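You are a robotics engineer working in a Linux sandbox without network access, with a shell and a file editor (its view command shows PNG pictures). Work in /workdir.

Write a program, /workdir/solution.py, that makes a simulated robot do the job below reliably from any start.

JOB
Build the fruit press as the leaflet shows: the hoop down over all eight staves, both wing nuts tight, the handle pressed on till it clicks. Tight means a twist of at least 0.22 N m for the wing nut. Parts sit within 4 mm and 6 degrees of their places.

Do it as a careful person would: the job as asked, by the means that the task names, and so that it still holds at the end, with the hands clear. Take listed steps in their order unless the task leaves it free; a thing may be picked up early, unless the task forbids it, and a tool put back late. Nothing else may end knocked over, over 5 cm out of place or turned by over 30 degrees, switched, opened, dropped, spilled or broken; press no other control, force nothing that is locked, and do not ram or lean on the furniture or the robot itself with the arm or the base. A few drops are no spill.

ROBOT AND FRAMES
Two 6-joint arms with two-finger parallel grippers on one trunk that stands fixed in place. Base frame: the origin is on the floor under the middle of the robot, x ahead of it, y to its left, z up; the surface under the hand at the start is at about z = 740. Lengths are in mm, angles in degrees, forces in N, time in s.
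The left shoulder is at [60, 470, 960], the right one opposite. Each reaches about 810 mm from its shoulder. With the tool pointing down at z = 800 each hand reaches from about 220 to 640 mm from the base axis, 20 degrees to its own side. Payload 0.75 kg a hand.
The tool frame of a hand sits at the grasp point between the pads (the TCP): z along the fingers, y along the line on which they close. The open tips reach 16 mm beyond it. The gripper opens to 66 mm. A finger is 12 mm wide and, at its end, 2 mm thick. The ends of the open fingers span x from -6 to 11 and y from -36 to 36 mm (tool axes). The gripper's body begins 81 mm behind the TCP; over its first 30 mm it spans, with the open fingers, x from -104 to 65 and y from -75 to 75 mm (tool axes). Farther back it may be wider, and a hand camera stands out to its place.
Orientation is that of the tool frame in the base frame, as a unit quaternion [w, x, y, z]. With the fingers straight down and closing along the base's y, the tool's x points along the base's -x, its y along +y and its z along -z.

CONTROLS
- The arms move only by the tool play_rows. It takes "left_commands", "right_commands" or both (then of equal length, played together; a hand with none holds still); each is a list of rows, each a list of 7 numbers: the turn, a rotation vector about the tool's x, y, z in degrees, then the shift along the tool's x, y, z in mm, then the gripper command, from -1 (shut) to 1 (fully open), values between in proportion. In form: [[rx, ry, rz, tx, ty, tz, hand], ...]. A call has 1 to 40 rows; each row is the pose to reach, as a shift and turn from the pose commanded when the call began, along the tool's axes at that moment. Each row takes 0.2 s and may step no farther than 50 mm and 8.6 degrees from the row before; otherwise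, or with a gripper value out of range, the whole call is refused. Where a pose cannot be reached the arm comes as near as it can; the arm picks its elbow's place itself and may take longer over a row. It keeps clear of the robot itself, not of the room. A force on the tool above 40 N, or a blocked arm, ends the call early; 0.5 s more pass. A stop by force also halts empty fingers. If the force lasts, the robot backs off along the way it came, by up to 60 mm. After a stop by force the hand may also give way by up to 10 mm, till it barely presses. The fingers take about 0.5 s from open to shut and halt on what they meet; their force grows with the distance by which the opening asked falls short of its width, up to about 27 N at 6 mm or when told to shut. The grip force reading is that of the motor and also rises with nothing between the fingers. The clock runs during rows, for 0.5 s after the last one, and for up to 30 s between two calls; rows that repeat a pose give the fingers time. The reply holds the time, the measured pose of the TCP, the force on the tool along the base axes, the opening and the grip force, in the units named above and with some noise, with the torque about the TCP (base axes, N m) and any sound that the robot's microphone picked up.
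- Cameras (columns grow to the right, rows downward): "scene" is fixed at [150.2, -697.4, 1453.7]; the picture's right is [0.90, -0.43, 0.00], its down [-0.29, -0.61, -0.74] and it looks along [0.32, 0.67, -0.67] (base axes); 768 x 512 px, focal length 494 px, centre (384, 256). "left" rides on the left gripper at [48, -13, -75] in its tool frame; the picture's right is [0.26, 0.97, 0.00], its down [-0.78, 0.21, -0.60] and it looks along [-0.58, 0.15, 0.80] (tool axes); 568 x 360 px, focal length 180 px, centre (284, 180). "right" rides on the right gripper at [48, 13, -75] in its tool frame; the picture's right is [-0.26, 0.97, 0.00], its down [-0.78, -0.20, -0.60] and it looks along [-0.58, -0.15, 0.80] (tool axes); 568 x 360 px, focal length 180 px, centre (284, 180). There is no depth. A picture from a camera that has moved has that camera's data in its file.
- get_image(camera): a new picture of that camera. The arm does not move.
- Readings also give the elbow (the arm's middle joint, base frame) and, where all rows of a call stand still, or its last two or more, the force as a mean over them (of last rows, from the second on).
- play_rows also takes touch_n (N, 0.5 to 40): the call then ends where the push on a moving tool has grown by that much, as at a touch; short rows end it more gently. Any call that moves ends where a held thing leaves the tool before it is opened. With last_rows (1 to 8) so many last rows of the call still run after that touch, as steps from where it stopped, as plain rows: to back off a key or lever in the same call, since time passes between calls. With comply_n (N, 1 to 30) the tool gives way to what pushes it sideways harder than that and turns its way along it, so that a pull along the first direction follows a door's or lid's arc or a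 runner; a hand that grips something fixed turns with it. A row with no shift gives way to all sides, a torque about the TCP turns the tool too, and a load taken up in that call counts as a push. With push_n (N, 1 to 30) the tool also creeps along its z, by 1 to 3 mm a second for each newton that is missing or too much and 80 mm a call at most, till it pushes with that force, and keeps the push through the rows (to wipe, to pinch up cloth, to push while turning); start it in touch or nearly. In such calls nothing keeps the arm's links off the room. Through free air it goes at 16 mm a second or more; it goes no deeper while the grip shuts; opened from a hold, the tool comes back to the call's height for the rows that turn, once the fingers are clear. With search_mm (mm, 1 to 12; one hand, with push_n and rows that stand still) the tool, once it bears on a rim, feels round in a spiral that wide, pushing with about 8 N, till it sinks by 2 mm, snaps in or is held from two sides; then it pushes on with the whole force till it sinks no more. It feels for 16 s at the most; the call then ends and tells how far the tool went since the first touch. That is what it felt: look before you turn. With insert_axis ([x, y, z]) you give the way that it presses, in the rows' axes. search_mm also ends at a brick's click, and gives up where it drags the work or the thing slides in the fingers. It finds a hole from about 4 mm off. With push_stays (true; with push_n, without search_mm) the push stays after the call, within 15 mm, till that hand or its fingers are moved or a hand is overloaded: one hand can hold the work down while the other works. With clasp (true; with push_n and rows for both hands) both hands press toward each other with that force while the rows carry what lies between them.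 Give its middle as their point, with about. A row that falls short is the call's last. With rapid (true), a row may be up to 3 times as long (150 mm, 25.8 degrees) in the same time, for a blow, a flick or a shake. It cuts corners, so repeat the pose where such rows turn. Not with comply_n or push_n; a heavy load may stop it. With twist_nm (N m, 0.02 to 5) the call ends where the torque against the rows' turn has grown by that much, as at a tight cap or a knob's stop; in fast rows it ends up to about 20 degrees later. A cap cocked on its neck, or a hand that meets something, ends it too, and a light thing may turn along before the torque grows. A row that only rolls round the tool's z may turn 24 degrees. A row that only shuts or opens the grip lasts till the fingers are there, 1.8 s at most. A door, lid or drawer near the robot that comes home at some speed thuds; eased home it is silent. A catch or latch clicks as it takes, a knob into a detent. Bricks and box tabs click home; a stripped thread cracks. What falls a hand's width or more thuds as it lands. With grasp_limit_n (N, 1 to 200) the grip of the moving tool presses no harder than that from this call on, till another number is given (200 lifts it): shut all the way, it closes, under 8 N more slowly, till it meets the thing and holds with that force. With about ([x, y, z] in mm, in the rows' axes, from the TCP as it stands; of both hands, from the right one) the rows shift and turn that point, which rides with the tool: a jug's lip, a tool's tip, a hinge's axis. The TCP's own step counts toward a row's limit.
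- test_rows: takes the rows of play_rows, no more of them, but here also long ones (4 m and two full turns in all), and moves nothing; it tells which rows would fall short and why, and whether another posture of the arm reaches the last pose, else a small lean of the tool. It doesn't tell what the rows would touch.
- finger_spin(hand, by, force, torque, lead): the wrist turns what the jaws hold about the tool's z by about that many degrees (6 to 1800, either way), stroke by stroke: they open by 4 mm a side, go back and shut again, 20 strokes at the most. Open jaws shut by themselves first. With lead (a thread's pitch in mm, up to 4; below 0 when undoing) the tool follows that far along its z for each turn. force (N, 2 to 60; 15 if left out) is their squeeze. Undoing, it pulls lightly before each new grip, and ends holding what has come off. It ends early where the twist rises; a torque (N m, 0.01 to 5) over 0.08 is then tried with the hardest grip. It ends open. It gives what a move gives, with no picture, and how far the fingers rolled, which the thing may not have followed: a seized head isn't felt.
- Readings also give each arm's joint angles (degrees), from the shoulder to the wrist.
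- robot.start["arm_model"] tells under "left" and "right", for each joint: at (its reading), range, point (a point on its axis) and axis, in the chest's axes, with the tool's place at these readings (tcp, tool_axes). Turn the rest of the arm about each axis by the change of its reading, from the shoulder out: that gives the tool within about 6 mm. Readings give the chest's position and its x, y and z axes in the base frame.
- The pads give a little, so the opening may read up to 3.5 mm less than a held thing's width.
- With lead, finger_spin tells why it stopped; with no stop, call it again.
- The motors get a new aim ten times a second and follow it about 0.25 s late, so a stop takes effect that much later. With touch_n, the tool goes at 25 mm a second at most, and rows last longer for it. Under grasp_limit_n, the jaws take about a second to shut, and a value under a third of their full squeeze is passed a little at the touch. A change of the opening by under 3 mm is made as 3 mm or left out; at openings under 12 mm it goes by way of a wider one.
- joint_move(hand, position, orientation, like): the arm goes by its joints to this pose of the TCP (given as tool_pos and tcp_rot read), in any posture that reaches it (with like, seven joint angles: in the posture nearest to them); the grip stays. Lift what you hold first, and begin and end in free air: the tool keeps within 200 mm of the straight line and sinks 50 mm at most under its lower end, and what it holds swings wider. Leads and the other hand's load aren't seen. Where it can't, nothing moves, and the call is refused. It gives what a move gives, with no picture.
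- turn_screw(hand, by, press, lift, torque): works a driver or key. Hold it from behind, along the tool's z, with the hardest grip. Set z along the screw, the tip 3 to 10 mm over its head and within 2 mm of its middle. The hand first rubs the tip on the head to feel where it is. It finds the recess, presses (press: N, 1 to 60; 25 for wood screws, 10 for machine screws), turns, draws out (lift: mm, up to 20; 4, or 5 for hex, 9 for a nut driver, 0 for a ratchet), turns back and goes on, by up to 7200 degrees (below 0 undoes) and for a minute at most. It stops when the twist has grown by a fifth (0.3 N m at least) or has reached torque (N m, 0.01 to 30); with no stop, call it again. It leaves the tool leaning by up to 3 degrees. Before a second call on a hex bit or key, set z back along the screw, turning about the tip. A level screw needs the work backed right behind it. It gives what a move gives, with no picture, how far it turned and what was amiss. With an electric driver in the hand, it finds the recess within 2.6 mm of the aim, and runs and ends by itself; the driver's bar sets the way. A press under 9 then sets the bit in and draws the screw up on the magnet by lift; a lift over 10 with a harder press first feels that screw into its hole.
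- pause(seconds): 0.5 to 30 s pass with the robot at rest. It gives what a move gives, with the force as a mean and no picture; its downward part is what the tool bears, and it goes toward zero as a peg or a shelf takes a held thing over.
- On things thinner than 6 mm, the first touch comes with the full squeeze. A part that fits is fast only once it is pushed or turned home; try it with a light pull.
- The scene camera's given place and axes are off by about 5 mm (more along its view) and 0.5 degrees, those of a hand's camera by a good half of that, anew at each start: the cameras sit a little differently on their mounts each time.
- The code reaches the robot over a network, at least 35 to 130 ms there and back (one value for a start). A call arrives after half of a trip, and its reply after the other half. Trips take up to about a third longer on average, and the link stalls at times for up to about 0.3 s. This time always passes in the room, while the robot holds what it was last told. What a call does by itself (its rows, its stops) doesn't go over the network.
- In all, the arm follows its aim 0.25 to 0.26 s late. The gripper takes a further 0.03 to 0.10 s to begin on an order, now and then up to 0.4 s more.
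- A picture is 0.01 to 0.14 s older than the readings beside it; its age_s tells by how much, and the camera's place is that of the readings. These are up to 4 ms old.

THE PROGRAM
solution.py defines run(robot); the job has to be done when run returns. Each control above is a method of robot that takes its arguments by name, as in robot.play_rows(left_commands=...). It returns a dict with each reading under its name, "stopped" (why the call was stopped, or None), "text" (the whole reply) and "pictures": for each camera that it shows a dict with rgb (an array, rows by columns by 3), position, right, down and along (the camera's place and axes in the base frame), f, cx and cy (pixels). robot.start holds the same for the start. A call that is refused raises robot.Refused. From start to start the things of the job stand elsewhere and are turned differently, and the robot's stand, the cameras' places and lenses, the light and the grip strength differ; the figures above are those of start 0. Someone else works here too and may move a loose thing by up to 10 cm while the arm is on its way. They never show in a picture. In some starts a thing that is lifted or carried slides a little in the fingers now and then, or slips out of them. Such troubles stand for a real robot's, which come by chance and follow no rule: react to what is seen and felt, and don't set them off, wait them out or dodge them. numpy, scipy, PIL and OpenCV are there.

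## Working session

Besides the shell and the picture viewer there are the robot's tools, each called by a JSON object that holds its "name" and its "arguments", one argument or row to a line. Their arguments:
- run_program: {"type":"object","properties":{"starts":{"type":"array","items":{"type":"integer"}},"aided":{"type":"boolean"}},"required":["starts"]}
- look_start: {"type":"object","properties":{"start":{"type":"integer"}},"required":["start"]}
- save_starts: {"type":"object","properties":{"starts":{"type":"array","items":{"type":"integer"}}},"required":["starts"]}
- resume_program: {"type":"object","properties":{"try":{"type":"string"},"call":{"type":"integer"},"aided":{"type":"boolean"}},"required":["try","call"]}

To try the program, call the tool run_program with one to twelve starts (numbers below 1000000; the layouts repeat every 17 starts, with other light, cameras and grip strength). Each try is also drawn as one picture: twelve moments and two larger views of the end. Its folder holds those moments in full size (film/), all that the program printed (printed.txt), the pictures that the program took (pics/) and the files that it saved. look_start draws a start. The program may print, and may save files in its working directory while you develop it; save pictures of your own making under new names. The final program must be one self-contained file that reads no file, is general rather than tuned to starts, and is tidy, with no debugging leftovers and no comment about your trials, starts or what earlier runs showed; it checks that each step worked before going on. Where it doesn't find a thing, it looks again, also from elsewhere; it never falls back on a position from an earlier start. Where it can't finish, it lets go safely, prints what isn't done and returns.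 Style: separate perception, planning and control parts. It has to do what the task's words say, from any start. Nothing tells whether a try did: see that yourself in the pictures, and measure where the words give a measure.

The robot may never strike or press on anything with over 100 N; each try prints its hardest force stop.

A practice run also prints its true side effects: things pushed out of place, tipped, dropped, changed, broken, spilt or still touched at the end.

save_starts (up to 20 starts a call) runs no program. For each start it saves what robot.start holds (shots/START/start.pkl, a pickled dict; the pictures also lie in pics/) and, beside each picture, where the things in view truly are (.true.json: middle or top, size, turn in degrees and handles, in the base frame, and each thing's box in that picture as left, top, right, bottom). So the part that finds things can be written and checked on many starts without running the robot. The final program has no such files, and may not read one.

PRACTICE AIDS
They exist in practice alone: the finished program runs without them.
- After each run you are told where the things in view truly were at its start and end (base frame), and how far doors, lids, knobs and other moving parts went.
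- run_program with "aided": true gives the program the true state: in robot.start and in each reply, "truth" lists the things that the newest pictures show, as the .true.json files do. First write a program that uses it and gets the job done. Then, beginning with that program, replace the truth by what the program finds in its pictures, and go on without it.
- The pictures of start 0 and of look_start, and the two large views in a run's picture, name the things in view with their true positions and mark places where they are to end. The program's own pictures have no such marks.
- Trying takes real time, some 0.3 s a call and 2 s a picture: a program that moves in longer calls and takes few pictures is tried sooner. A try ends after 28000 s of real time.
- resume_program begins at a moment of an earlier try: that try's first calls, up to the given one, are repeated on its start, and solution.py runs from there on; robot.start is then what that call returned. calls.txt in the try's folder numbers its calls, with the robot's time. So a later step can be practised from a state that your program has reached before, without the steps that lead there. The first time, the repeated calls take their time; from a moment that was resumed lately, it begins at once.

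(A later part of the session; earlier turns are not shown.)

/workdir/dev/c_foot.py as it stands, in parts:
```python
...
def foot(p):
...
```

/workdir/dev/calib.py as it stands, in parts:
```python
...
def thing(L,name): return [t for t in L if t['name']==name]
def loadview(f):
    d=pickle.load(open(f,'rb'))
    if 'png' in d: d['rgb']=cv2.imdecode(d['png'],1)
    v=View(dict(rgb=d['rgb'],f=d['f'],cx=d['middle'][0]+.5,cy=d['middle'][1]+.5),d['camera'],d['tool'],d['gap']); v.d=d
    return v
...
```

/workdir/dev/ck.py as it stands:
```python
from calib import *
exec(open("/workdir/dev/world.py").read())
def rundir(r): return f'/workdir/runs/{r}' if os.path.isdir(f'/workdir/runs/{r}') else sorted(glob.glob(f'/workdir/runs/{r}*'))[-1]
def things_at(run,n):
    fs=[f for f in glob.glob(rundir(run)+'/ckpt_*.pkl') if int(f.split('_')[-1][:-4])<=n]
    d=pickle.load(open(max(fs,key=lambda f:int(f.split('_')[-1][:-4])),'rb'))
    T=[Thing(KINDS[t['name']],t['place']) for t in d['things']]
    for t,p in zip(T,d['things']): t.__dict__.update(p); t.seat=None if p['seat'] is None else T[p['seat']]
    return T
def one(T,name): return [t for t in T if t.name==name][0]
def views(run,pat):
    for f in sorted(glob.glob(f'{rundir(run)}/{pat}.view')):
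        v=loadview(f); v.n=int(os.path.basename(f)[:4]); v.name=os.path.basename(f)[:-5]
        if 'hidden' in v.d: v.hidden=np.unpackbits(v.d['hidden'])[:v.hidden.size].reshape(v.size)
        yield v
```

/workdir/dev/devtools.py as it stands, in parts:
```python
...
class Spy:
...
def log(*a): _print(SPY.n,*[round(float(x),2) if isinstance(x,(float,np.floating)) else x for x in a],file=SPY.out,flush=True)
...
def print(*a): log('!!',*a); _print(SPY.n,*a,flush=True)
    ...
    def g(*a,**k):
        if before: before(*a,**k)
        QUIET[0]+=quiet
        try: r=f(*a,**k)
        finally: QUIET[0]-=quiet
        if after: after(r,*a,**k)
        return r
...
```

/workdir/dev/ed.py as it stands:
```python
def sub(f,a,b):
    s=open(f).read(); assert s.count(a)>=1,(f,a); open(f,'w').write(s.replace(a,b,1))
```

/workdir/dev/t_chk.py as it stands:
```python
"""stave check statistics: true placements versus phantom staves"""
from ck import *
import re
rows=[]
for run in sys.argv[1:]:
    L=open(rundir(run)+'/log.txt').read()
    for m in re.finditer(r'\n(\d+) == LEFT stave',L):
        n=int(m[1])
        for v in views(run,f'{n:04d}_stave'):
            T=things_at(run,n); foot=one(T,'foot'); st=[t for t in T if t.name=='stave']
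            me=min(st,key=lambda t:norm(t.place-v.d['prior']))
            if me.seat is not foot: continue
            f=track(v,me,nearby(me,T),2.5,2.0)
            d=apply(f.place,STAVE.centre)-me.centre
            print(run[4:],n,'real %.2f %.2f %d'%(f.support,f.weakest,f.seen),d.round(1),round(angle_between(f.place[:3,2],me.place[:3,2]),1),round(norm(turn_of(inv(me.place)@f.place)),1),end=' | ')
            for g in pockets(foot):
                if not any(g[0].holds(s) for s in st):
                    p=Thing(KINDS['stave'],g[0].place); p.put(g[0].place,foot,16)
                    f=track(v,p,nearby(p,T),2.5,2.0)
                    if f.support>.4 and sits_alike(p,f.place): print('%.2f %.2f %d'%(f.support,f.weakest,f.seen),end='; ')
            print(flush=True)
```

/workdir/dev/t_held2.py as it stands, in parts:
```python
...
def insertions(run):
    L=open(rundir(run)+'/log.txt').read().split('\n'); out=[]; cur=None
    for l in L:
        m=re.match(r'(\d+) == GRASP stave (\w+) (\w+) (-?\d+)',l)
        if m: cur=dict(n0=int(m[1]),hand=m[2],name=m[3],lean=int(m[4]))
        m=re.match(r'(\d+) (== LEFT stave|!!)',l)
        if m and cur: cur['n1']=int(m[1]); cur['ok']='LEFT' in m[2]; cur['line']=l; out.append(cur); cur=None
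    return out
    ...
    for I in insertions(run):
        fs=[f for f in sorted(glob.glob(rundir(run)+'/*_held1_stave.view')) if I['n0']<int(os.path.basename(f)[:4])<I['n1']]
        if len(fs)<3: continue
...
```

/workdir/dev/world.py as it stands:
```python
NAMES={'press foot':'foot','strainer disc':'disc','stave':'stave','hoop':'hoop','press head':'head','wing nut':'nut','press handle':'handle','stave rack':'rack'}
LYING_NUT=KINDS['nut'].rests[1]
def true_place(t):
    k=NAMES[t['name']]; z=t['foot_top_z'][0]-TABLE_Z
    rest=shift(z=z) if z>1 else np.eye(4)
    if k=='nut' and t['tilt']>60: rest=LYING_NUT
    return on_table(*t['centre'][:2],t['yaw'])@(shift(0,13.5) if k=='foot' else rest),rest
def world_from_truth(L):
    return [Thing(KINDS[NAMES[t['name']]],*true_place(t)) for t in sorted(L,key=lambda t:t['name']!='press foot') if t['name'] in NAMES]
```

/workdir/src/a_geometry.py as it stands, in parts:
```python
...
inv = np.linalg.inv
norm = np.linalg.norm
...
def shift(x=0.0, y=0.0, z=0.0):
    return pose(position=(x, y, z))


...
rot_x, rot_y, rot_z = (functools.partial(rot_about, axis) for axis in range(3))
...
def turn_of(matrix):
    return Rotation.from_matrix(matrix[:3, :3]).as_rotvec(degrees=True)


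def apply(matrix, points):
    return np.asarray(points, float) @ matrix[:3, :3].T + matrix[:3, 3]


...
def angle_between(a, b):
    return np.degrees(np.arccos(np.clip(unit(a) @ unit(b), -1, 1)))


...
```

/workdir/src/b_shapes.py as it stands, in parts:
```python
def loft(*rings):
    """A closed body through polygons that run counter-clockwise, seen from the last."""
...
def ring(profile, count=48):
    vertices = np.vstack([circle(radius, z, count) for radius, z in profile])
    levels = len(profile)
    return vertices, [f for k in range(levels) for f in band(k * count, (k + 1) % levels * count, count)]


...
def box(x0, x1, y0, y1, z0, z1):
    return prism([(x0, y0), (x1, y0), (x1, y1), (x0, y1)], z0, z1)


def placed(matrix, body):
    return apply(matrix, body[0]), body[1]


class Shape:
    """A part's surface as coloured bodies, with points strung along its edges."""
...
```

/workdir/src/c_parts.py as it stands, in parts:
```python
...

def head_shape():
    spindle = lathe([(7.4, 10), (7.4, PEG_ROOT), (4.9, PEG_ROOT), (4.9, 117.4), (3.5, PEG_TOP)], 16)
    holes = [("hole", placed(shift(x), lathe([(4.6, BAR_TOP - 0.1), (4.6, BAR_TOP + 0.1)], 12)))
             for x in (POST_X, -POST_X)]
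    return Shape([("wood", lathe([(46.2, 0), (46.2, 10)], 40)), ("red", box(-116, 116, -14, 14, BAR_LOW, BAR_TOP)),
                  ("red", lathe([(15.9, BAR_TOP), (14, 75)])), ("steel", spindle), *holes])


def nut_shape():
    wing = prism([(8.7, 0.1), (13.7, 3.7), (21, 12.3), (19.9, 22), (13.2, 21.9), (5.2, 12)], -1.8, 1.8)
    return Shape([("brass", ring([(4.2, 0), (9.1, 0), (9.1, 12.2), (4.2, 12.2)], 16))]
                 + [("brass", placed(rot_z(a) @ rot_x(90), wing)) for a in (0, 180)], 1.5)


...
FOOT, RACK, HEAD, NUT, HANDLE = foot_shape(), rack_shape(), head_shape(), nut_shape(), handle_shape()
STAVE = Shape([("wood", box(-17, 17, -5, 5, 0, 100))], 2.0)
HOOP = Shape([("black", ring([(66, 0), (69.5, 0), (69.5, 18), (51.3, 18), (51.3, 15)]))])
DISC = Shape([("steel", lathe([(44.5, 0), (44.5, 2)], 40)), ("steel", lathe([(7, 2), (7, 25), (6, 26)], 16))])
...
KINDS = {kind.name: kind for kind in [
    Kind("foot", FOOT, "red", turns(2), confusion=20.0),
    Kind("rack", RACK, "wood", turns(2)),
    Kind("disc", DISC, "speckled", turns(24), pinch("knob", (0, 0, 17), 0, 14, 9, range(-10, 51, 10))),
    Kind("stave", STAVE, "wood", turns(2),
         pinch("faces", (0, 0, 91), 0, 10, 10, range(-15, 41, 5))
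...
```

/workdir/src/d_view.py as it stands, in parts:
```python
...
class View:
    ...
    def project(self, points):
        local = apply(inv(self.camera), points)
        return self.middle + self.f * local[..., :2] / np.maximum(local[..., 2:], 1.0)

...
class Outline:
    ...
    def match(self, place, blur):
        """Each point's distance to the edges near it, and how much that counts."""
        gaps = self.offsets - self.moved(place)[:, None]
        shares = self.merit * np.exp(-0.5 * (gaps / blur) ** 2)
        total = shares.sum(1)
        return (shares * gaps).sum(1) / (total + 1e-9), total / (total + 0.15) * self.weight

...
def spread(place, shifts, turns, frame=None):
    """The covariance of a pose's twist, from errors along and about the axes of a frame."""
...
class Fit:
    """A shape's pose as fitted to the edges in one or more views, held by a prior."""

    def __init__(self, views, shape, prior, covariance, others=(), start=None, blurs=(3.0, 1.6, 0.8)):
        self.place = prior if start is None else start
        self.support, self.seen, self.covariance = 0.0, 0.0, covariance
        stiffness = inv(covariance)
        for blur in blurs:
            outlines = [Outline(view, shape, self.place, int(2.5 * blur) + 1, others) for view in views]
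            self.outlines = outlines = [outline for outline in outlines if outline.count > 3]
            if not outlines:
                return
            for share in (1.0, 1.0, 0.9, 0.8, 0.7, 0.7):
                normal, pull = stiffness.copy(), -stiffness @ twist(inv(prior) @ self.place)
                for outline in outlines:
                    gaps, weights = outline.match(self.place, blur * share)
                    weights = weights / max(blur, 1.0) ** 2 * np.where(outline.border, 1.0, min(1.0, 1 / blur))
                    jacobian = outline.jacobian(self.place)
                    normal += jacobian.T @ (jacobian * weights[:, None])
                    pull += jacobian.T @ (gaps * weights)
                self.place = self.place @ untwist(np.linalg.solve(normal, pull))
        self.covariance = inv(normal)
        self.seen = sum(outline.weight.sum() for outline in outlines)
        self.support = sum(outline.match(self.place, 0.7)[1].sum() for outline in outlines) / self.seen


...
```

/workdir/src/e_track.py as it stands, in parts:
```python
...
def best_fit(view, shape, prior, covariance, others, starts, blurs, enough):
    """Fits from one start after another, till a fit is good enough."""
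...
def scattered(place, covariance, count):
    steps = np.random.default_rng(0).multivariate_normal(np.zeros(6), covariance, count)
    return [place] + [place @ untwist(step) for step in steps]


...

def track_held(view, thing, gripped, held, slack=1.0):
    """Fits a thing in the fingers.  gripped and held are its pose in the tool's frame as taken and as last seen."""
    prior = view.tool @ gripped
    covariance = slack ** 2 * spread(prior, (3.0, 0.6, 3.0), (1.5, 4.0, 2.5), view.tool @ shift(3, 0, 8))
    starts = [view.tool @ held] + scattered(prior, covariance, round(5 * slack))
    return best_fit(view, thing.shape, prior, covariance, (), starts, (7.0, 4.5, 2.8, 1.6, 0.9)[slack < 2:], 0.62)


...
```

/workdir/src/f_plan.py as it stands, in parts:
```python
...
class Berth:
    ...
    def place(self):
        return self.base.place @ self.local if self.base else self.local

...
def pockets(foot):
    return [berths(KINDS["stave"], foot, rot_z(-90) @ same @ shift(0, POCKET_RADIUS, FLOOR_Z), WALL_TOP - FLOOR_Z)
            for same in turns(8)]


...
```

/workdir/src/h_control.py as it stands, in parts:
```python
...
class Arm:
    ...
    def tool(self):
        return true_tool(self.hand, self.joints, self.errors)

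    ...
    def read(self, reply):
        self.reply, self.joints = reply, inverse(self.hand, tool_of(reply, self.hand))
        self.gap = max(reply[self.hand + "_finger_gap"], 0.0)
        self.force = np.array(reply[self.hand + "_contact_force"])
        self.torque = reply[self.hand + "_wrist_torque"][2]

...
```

```bash
cd /workdir/dev && python3 - <<'EOF'
from ed import sub
C='/workdir/src/c_parts.py'
sub(C,'''def head_shape():''','''def stave_shape():
    def section(inset, z):
        return [(x * (17.1 - inset), y * (5.1 - inset), z) for x, y in ((-1, -1), (1, -1), (1, 1), (-1, 1))]

    return Shape([("wood", loft(section(1.2, 0), section(0, 4), section(0, 96), section(1.2, 100)))], 2.0)


def head_shape():''')
sub(C,'''STAVE = Shape([("wood", box(-17, 17, -5, 5, 0, 100))], 2.0)
''','''STAVE, BARE_NUT = stave_shape(), nut_shape("any")
''')
sub(C,'''def nut_shape():''','''def nut_shape(colour="brass"):''')
sub(C,'''Shape([("brass", ring([(4.2''','''Shape([(colour, ring([(4.2''')
sub(C,'''[("brass", placed(rot_z(a)''','''[(colour, placed(rot_z(a)''')
sub('/workdir/src/d_view.py','''        self.support = sum(outline.match(self.place, 0.7)[1].sum() for outline in outlines) / self.seen
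''','''        matched = np.concatenate([outline.match(self.place, 0.7)[1] for outline in outlines])
        across = np.vstack([outline.across for outline in outlines])
        found, wanted = (across.T @ (across * weights[:, None])
                         for weights in (matched, np.concatenate([outline.weight for outline in outlines])))
        self.support = matched.sum() / self.seen
        self.weakest = np.linalg.eigvals(inv(wanted + 2 * np.eye(2)) @ found).real.min()
''')
sub('/workdir/src/d_view.py','''        self.support, self.seen, self.covariance = 0.0, 0.0, covariance
''','''        self.support, self.weakest, self.seen, self.covariance = 0.0, 0.0, 0.0, covariance
''')
sub('/workdir/src/d_view.py','''    """A shape's pose as fitted to the edges in one or more views, held by a prior."""
''','''    """A shape's pose as fitted to the edges in one or more views, held by a prior.

    seen is how much of its outline should show, support the share of that which does,
    and weakest that share for the direction of edges in which it is least.
    """
''')
EOF
(python3 t_chk.py 036_start0 036_start1 036_start2 > /tmp/a.txt &  python3 t_chk.py 036_start3 036_start10 036_start13 > /tmp/b.txt; wait; cat /tmp/a.txt /tmp/b.txt)
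```

```text
start0 281 real 0.81 0.76 83 [ 0.2  0.6 -0.1] 0.8 0.8 | 0.42 0.04 15; 
start0 312 real 0.75 0.65 84 [-0.9  0.3  0.9] 0.7 0.8 | 
start0 346 real 0.65 0.48 75 [-1.3 -0.7  1.9] 0.3 0.4 | 
start0 376 real 0.73 0.69 71 [ 0.6 -0.3  0.3] 0.7 0.7 | 
start0 411 real 0.65 0.19 63 [-3.8 -1.8  0.5] 0.5 0.5 | 
start0 445 real 0.71 0.58 86 [-1.5  0.6  2.5] 1.6 1.8 | 
start0 480 real 0.44 0.02 2 [-0.9  1.1 -2.3] 0.7 0.7 | 
start0 512 real 0.75 0.61 80 [-0.2 -0.2 -0.7] 0.5 0.6 | 
start1 340 real 0.80 0.76 85 [ 0.   0.9 -0.2] 1.4 1.4 | 
start1 375 real 0.73 0.68 90 [-0.6  0.9 -0. ] 0.8 0.8 | 
start1 407 real 0.67 0.60 86 [-1.   0.9  1.8] 1.0 1.3 | 
start1 439 real 0.76 0.60 75 [-0.3  1.   1.9] 0.3 0.8 | 
start1 473 real 0.77 0.69 80 [0.4 0.5 0.6] 0.2 0.6 | 
start1 505 real 0.71 0.47 88 [ 0.  -0.6  0.2] 0.8 0.8 | 
start1 535 real 0.67 0.61 84 [-1.2  0.7  0.3] 1.4 1.4 | 
start1 569 real 0.68 0.47 85 [-0.2  0.4  1. ] 0.4 0.8 | 
start2 246 real 0.81 0.78 91 [ 0.   0.3 -0.4] 0.7 0.7 | 
start2 280 real 0.73 0.69 104 [-0.2  0.6 -0.3] 0.7 0.8 | 
start2 313 real 0.73 0.66 95 [-0.7  0.8  1. ] 1.2 1.5 | 
start2 347 real 0.75 0.67 64 [-0.1 -0.7  2.7] 0.2 0.2 | 
start2 380 real 0.74 0.62 82 [-0.1  0.1  0.9] 0.8 1.1 | 
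start2 417 real 0.70 0.54 80 [-0.7 -0.8  0.5] 1.3 1.4 | 
start2 451 real 0.71 0.64 93 [-0.6  0.2  1. ] 1.2 1.3 | 
start2 485 real 0.78 0.60 87 [-0.2 -0.2  0.3] 0.9 1.0 | 
start2 518 real 0.78 0.69 83 [ 0.  -0.1  0.4] 0.8 1.1 | 
start3 270 real 0.78 0.74 100 [-0.5 -0.2 -0.9] 1.1 1.4 | 
start3 301 real 0.74 0.68 98 [-0.3  0.8 -0.4] 1.0 1.0 | 
start3 332 real 0.74 0.64 89 [-0.4  0.5  0.4] 0.9 0.9 | 
start3 364 real 0.75 0.69 64 [0.  0.1 1. ] 0.6 0.8 | 
start3 400 real 0.78 0.63 76 [ 0.2 -0.1  0.5] 0.7 1.0 | 
start3 432 real 0.79 0.68 77 [-0.3 -0.4 -0.8] 1.0 1.0 | 
start3 468 real 0.74 0.61 89 [-0.7 -0.1  0.5] 0.7 0.7 | 
start3 501 real 0.77 0.63 83 [-0.2  0.3 -0.4] 0.7 0.9 | 
start3 532 real 0.79 0.64 80 [-0.1  0.3  0.6] 0.4 0.7 | 
start10 287 real 0.81 0.77 90 [0.2 0.6 0.2] 0.3 0.3 | 
start10 321 real 0.76 0.70 122 [ 0.5 -1.  -1.4] 0.3 0.4 | 
start10 353 real 0.73 0.68 92 [-0.1  0.4 -0.4] 1.0 1.0 | 
start10 389 real 0.73 0.67 71 [ 0.6 -0.4  0.9] 0.4 0.5 | 
start13 365 real 0.77 0.71 86 [-0.6  0.3 -0.3] 0.7 1.1 | 
start13 398 real 0.72 0.68 107 [-0.2  0.1 -0.2] 0.9 1.0 | 
start13 436 real 0.67 0.55 82 [-1.4  0.2  2.4] 0.5 0.5 | 
start13 467 real 0.80 0.74 67 [ 0.2 -0.3  1.4] 0.5 0.7 | 
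start13 500 real 0.76 0.61 87 [-0.   0.7 -0.9] 0.5 0.6 | 
start13 534 real 0.80 0.61 85 [ 0.1  0.1 -1.1] 0.7 0.7 | 
start13 565 real 0.66 0.38 92 [ 0.2 -0.9 -0.2] 0.6 0.7 | 
start13 598 real 0.71 0.62 88 [ 0.1 -0.4 -0.5] 1.0 1.0 | 
```

```bash
cd /workdir/dev && cat > t_weak.py <<'EOF'
from ck import *
import re,collections
R=collections.defaultdict(list)
for run in sys.argv[1:]:
    L=open(rundir(run)+'/log.txt').read()
    left={(int(m[1]),m[2]) for m in re.finditer(r'\n(\d+) == LEFT (\w+)',L)}
    for k in ('foot','disc','hoop','head','nut','handle','rack'):
        for i,v in enumerate(views(run,f'[0-9][0-9][0-9][0-9]_{k}')):
            if k in('foot','rack') and i%3 and v.n<570: continue
            D=v.d; S=KINDS[k].shape
            f=Fit([v],S,D['place'],spread(D['place'],.3,.2),[(KINDS[a].shape,p) for a,p in D['others']],blurs=(.9,))
            R[k,(v.n,k) in left].append((round(f.weakest,2),round(f.support,2),int(f.seen),run[9:]+':'+str(v.n)))
for k in sorted(R):
    r=sorted(R[k]); print(k,len(r),'median',r[len(r)//2][:3],'lowest',[(float(a),float(b),c,d) for a,b,c,d in r[:7]])
EOF
(python3 t_weak.py 036_start0 036_start1 > /tmp/a.txt &  python3 t_weak.py 036_start3 036_start2 > /tmp/b.txt; wait; cat /tmp/a.txt /tmp/b.txt | sed 's/np.float64//g')
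```

```text
('disc', False) 7 median ((0.61), (0.71), 157) lowest [(0.54, 0.56, 178, '1:273'), (0.55, 0.58, 175, '1:275'), (0.57, 0.67, 142, '0:207'), (0.61, 0.71, 157, '0:204'), (0.62, 0.71, 148, '0:62'), (0.62, 0.72, 146, '0:60'), (0.72, 0.76, 135, '0:239')]
('disc', True) 3 median ((0.68), (0.74), 104) lowest [(0.61, 0.72, 49, '0:241'), (0.68, 0.74, 104, '1:305'), (0.68, 0.75, 144, '0:92')]
('foot', False) 87 median ((0.62), (0.69), 931) lowest [(0.48, 0.58, 170, '0:868'), (0.5, 0.55, 721, '0:575'), (0.5, 0.58, 785, '0:512'), (0.51, 0.56, 682, '1:552'), (0.51, 0.58, 676, '0:498'), (0.51, 0.59, 161, '0:851'), (0.51, 0.61, 146, '0:611')]
('foot', True) 3 median ((0.69), (0.74), 1288) lowest [(0.68, 0.69, 1371, '1:173'), (0.69, 0.74, 1288, '0:168'), (0.7, 0.72, 1412, '1:270')]
('handle', False) 14 median ((0.46), (0.49), 274) lowest [(0.45, 0.48, 273, '1:998'), (0.45, 0.49, 244, '1:990'), (0.46, 0.49, 241, '1:1012'), (0.46, 0.49, 271, '1:994'), (0.46, 0.49, 272, '1:1016'), (0.46, 0.49, 273, '1:1040'), (0.46, 0.49, 274, '1:1018')]
('handle', True) 1 median ((0.54), (0.58), 226) lowest [(0.54, 0.58, 226, '1:970')]
('head', False) 8 median ((0.66), (0.73), 540) lowest [(0.61, 0.66, 332, '1:970'), (0.61, 0.71, 340, '1:964'), (0.63, 0.7, 576, '0:585'), (0.64, 0.72, 303, '1:955'), (0.66, 0.73, 540, '0:583'), (0.67, 0.73, 312, '1:959'), (0.71, 0.76, 571, '1:604')]
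('head', True) 2 median ((0.63), (0.7), 523) lowest [(0.6, 0.66, 538, '0:617'), (0.63, 0.7, 523, '1:637')]
('hoop', False) 7 median ((0.58), (0.62), 229) lowest [(0.41, 0.5, 372, '0:515'), (0.5, 0.57, 383, '0:517'), (0.58, 0.61, 304, '1:572'), (0.58, 0.62, 229, '0:579'), (0.63, 0.65, 272, '1:574'), (0.67, 0.71, 235, '0:577'), (0.67, 0.72, 339, '0:575')]
('hoop', True) 2 median ((0.71), (0.76), 285) lowest [(0.68, 0.71, 241, '0:581'), (0.71, 0.76, 285, '1:600')]
('nut', False) 18 median ((0.57), (0.7), 120) lowest [(0.26, 0.37, 112, '0:31'), (0.32, 0.43, 95, '0:29'), (0.36, 0.4, 76, '1:93'), (0.38, 0.44, 103, '0:622'), (0.43, 0.47, 96, '1:32'), (0.44, 0.5, 82, '0:620'), (0.45, 0.48, 82, '1:30')]
('nut', True) 9 median ((0.54), (0.57), 96) lowest [(0.42, 0.48, 97, '1:123'), (0.46, 0.52, 96, '0:868'), (0.46, 0.54, 96, '1:668'), (0.47, 0.54, 93, '1:817'), (0.54, 0.57, 96, '0:681'), (0.63, 0.67, 102, '0:58'), (0.63, 0.69, 99, '0:650')]
('rack', False) 12 median ((0.65), (0.68), 883) lowest [(0.59, 0.61, 569, '1:345'), (0.63, 0.67, 823, '0:381'), (0.63, 0.69, 445, '0:348'), (0.63, 0.69, 556, '1:409'), (0.64, 0.7, 840, '1:444'), (0.65, 0.67, 709, '1:539'), (0.65, 0.68, 883, '1:507')]
('disc', False) 6 median ((0.72), (0.77), 162) lowest [(0.68, 0.73, 158, '3:92'), (0.71, 0.75, 175, '2:182'), (0.71, 0.76, 159, '3:90'), (0.72, 0.77, 162, '3:207'), (0.73, 0.76, 157, '3:209'), (0.76, 0.79, 180, '2:180')]
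('disc', True) 3 median ((0.75), (0.78), 146) lowest [(0.74, 0.78, 173, '2:211'), (0.75, 0.78, 146, '3:115'), (0.75, 0.79, 160, '3:235')]
('foot', False) 65 median ((0.6), (0.65), 793) lowest [(0.33, 0.38, 119, '2:612'), (0.35, 0.4, 134, '2:606'), (0.4, 0.44, 159, '2:604'), (0.4, 0.44, 164, '2:617'), (0.49, 0.52, 719, '2:504'), (0.5, 0.54, 178, '2:573'), (0.5, 0.55, 138, '2:580')]
('foot', True) 2 median ((0.68), (0.69), 1290) lowest [(0.67, 0.69, 1361, '2:177'), (0.68, 0.69, 1290, '2:138')]
('head', False) 4 median ((0.7), (0.75), 570) lowest [(0.66, 0.75, 537, '2:557'), (0.68, 0.74, 539, '3:571'), (0.7, 0.75, 570, '3:573'), (0.71, 0.76, 523, '2:555')]
('head', True) 2 median ((0.65), (0.71), 524) lowest [(0.59, 0.67, 507, '2:586'), (0.65, 0.71, 524, '3:601')]
('hoop', False) 4 median ((0.49), (0.56), 367) lowest [(0.44, 0.54, 360, '2:521'), (0.45, 0.55, 375, '2:524'), (0.49, 0.56, 367, '3:535'), (0.57, 0.61, 380, '3:537')]
('hoop', True) 2 median ((0.73), (0.75), 350) lowest [(0.67, 0.71, 349, '2:553'), (0.73, 0.75, 350, '3:569')]
('nut', False) 13 median ((0.3), (0.43), 94) lowest [(0.22, 0.3, 113, '3:65'), (0.24, 0.34, 97, '3:63'), (0.25, 0.38, 111, '3:33'), (0.27, 0.36, 121, '2:32'), (0.28, 0.36, 115, '2:67'), (0.28, 0.4, 76, '2:647'), (0.3, 0.43, 94, '2:65')]
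('nut', True) 6 median ((0.61), (0.65), 108) lowest [(0.5, 0.57, 105, '2:617'), (0.51, 0.55, 93, '3:632'), (0.52, 0.57, 97, '2:94'), (0.61, 0.65, 108, '2:61'), (0.63, 0.69, 99, '3:60'), (0.65, 0.71, 98, '3:88')]
('rack', False) 12 median ((0.61), (0.67), 168) lowest [(0.37, 0.38, 693, '3:470'), (0.49, 0.52, 621, '2:453'), (0.51, 0.53, 758, '3:505'), (0.59, 0.62, 395, '3:274'), (0.6, 0.63, 656, '2:352'), (0.61, 0.63, 512, '2:250'), (0.61, 0.67, 168, '2:214')]
```

```bash
cd /workdir/dev && python3 - <<'EOF'
from ed import sub
C='/workdir/src/c_parts.py'; D='/workdir/src/d_view.py'; E='/workdir/src/e_track.py'; F='/workdir/src/f_plan.py'; H='/workdir/src/h_control.py'; I='/workdir/src/i_hands.py'; J='/workdir/src/j_job.py'
sub(D,'''.real.min()
''','''.real.min()

    def shows(self, least):
        return self.seen > 25 and self.support > least and self.weakest > 0.65 * least
''')
s=open(E).read()
a=s.index('def track_held'); 
s=s[:a]+'''def track_held(view, thing, held, others, slack=1.0):
    """Fits a thing in the fingers near a pose in the tool's frame; slack scales how far it may have slid."""
    prior = view.tool @ held
    covariance = slack ** 2 * spread(prior, (3.0, 0.6, 3.0), (1.5, 4.0, 2.5), view.tool @ shift(3, 0, 8))
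    blurs = [blur for blur in (7.0, 4.5, 2.8) if blur < 5 * slack] + [1.6, 0.9]
    return best_fit(view, thing.shape, prior, covariance, others, scattered(prior, covariance, int(5 * slack)), blurs, 0.68)


def track_slid(view, thing, held, others, slacks):
    """Fits a held thing within the first slack, unless a fit within the second is clearly better."""
    near = track_held(view, thing, held, others, slacks[0])
    if near.shows(0.62):
        return near, False
    far = track_held(view, thing, held, others, slacks[1])
    slid = far.shows(max(0.45, near.support + 0.12))
    return far if slid else near, slid


def track_spun(view, nut):
    """Fits a nut on its post, whichever way it has been turned; its colour is no guide there, as it mirrors the bar."""
    covariance = spread(nut.place, (nut.doubt, nut.doubt, max(nut.doubt, 1)), (1, 1, 200), shift(*nut.centre))
    starts = [nut.place @ rot_z(angle) for angle in range(0, 180, 12)]
    return best_fit(view, BARE_NUT, nut.place, covariance, (), starts, (4.5, 2.8, 1.6, 0.9)[nut.doubt < 1.5:], 0.75)


def sits_alike(thing, place):
    """Whether a seen pose is the thing's noted one, within what a picture can tell."""
    askew = 0 if len(thing.kind.symmetry) > 4 or thing.name == "nut" else norm(turn_of(inv(thing.place) @ place))
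    miss = apply(place, thing.shape.centre) - thing.centre
    return (norm(miss[:2]) < 3.5 and abs(miss[2]) < 4.5
            and max(angle_between(place[:3, 2], thing.place[:3, 2]), askew) < thing.kind.play)


def clutter(view, patch, tool, points, weights):
    """How much of a patch of a hand's view would be filled by points, 4 mm apart, if the tool were elsewhere."""
    points = apply(view.tool @ inv(tool), points)
    depths = apply(inv(view.camera), points)[:, 2]
    x, y = np.round(view.project(points)).astype(int).T
    inside = (depths > 20) & (x >= 0) & (y >= 0) & (x < view.size[1]) & (y < view.size[0])
    areas = weights[inside] * (4 * view.f / depths[inside]) ** 2
    return areas @ patch[y[inside], x[inside]] / (2 * patch.sum())
'''
open(E,'w').write(s)
EOF
cat > t_slid.py <<'EOF'
from ck import *
from t_held2 import insertions
for run in sys.argv[1:]:
    for I in insertions(run)[3:]:
        fs=[f for f in sorted(glob.glob(rundir(run)+'/*_held1_stave.view')) if I['n0']<int(os.path.basename(f)[:4])<I['n1']]
        if len(fs)<3: continue
        T=things_at(run,I['n0']); foot=one(T,'foot'); V=[loadview(f) for f in fs]; st=one(T,'stave')
        held=None; out=[]
        for v,f in zip(V,fs):
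            ff=f.replace('held1_stave','foot')
            if not os.path.exists(ff): continue
            new=pickle.load(open(ff,'rb'))['place']; ch=new@inv(foot.place)
            others=[(t.shape,ch@t.place) for t in T if t is foot or t.seat is foot]
            if held is None: fit,slid=track_slid(v,st,V[0].d['gripped'],others,(1,3))
            else: fit,slid=track_slid(v,st,held,others,(.1,1))
            far=track_held(v,st,V[0].d['gripped'] if held is None else held,others,1)
            held=inv(v.tool)@fit.place
            P=min([(new@g[0].local) for g in pockets(None)],key=lambda P:norm(P[:3,3]-V[-1].d['place'][:3,3]))
            e=(inv(P)@V[-1].tool@held)[:3,3]
            out.append(f'{"SLID" if slid else ""}{fit.support:.2f}/{fit.weakest:.2f}/{far.support:.2f} ({e[0]:.1f},{e[1]:.1f},{e[2]:.1f})')
        print(run[4:],I['n0'],I['name'],I['lean'],*out,flush=True)
EOF
(python3 t_slid.py 036_start0 036_start1 036_start2 > /tmp/a.txt &  python3 t_slid.py 036_start3 036_start10 036_start13 > /tmp/b.txt; wait; cat /tmp/a.txt /tmp/b.txt)
```

```text
start0 346 edges 5 0.82/0.76/0.82 (-0.5,-0.1,6.4) 0.82/0.77/0.83 (-0.6,0.5,6.0) 0.73/0.63/0.77 (-0.5,-0.3,6.7)
start0 376 faces 40 0.76/0.35/0.76 (-8.2,-2.4,2.1) 0.68/0.30/0.69 (-7.8,-2.6,2.5) 0.66/0.35/0.67 (-8.2,-2.0,2.3)
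start0 411 faces 15 0.77/0.70/0.77 (1.2,-0.6,11.5) 0.77/0.65/0.77 (0.7,0.1,11.0) 0.71/0.52/0.74 (0.6,-0.1,11.0)
start0 445 faces 5 0.79/0.65/0.79 (4.3,0.7,14.1) 0.78/0.65/0.78 (4.0,1.1,14.3) 0.79/0.66/0.79 (4.4,1.2,14.5)
start0 480 faces 5 0.77/0.60/0.77 (-1.3,0.4,9.8) 0.74/0.45/0.71 (-1.8,-0.3,9.7) 0.78/0.57/0.77 (-1.2,-0.1,9.8)
start1 407 edges -10 0.75/0.65/0.75 (-0.1,0.8,11.8) 0.72/0.62/0.73 (-0.4,0.9,11.7) 0.75/0.68/0.77 (0.0,0.8,11.3)
start1 439 faces 25 0.75/0.47/0.75 (-1.0,-0.1,10.0) 0.73/0.44/0.73 (-0.5,-0.5,9.7) 0.58/0.39/0.66 (-1.0,-0.1,9.6)
start1 473 faces 15 0.77/0.67/0.77 (1.7,1.1,11.1) 0.76/0.63/0.76 (1.7,1.0,11.3) 0.70/0.60/0.72 (1.6,1.0,11.1)
start1 505 faces 5 0.77/0.53/0.77 (-1.6,-0.7,8.5) 0.77/0.53/0.77 (-1.7,-0.4,8.6) 0.75/0.53/0.75 (-1.6,-0.3,8.7)
start1 535 faces 5 0.77/0.53/0.77 (-0.9,-0.0,9.0) 0.75/0.49/0.75 (-0.8,0.2,8.8) 0.72/0.53/0.72 (-1.2,-0.1,8.8)
start2 313 edges 0 0.81/0.75/0.81 (-0.8,0.0,11.6) 0.80/0.74/0.79 (-1.0,0.3,11.1) 0.80/0.75/0.80 (-0.9,0.5,11.0)
start2 347 faces 0 0.75/0.64/0.75 (0.1,0.4,10.3) 0.77/0.55/0.77 (-0.5,0.1,10.2) 0.78/0.58/0.79 (-0.6,-0.2,10.2)
start2 380 faces 5 0.68/0.61/0.68 (0.5,-0.8,10.8) 0.78/0.67/0.78 (0.6,-1.2,10.8) 0.77/0.67/0.78 (0.7,-1.0,11.1)
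start2 417 faces 20 0.77/0.63/0.77 (0.6,0.1,10.7) 0.76/0.66/0.75 (0.4,0.3,10.8) 0.74/0.63/0.74 (0.1,0.1,10.6)
start2 451 faces 10 0.81/0.64/0.81 (-0.8,-0.2,11.2) 0.80/0.61/0.80 (-0.7,-0.2,11.1) 0.80/0.59/0.80 (-0.6,-0.2,11.2)
start2 485 faces 0 0.77/0.60/0.77 (-0.1,0.3,9.9) 0.76/0.56/0.76 (-0.7,0.3,10.1) 0.76/0.59/0.77 (-0.6,0.1,9.6)
start3 332 edges 0 0.80/0.73/0.80 (-0.2,-0.4,9.1) 0.80/0.73/0.80 (-0.4,-0.1,8.9) 0.76/0.71/0.75 (-0.5,0.0,8.5)
start3 364 faces 0 0.77/0.61/0.77 (0.8,0.5,11.0) 0.79/0.62/0.76 (0.5,-0.1,11.3) 0.79/0.62/0.77 (0.2,0.0,11.3)
start3 400 faces 5 0.76/0.63/0.76 (-0.2,-0.8,10.5) 0.77/0.60/0.78 (-0.3,-0.8,10.8) 0.76/0.60/0.76 (-0.1,-0.6,10.6)
start3 432 faces 20 0.73/0.62/0.73 (2.3,1.5,12.5) 0.75/0.55/0.75 (2.3,1.5,12.4) 0.75/0.55/0.75 (2.0,1.5,12.4)
start3 468 faces 10 0.81/0.50/0.81 (-1.5,-0.5,8.5) 0.82/0.55/0.81 (-1.7,-0.7,8.4) 0.77/0.53/0.78 (-1.8,-0.6,8.6)
start3 501 faces 0 0.79/0.65/0.79 (-0.2,0.2,10.1) 0.78/0.62/0.78 (-0.6,0.1,10.2) 0.81/0.66/0.80 (-0.5,0.1,10.0)
start10 353 edges 5 0.83/0.77/0.83 (0.4,-1.3,10.4) 0.81/0.75/0.81 (0.2,-0.9,9.8) 0.79/0.71/0.79 (0.3,-1.2,10.0)
start10 389 faces 40 0.77/0.44/0.77 (2.7,0.1,23.3) 0.74/0.47/0.77 (2.3,1.3,23.9)
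start13 436 edges 0 0.82/0.73/0.82 (-0.2,-0.9,9.1) 0.81/0.73/0.81 (-0.1,-0.5,8.7) 0.78/0.70/0.80 (0.0,-0.6,8.7)
start13 467 faces 5 0.76/0.53/0.76 (-0.7,0.6,11.5) 0.72/0.49/0.73 (-1.0,0.1,11.5) 0.72/0.43/0.74 (-0.9,0.2,11.0)
start13 500 faces 10 0.78/0.59/0.78 (0.3,0.3,10.8) 0.79/0.63/0.79 (0.6,0.1,10.8) 0.79/0.65/0.79 (0.5,0.2,10.9)
start13 534 faces 15 0.76/0.64/0.76 (2.1,0.3,11.6) 0.77/0.68/0.77 (1.7,0.2,11.4) 0.70/0.44/0.70 (1.5,0.5,10.8)
start13 565 faces 10 0.76/0.59/0.76 (0.4,-1.3,11.6) 0.76/0.63/0.76 (0.5,-1.3,11.7) 0.76/0.63/0.75 (0.3,-1.3,11.7)
start13 598 faces 5 0.70/0.51/0.70 (5.8,0.4,14.3) 0.67/0.47/0.68 (5.3,-0.3,13.3) 0.56/0.40/0.64 (5.0,-0.3,13.2)
```

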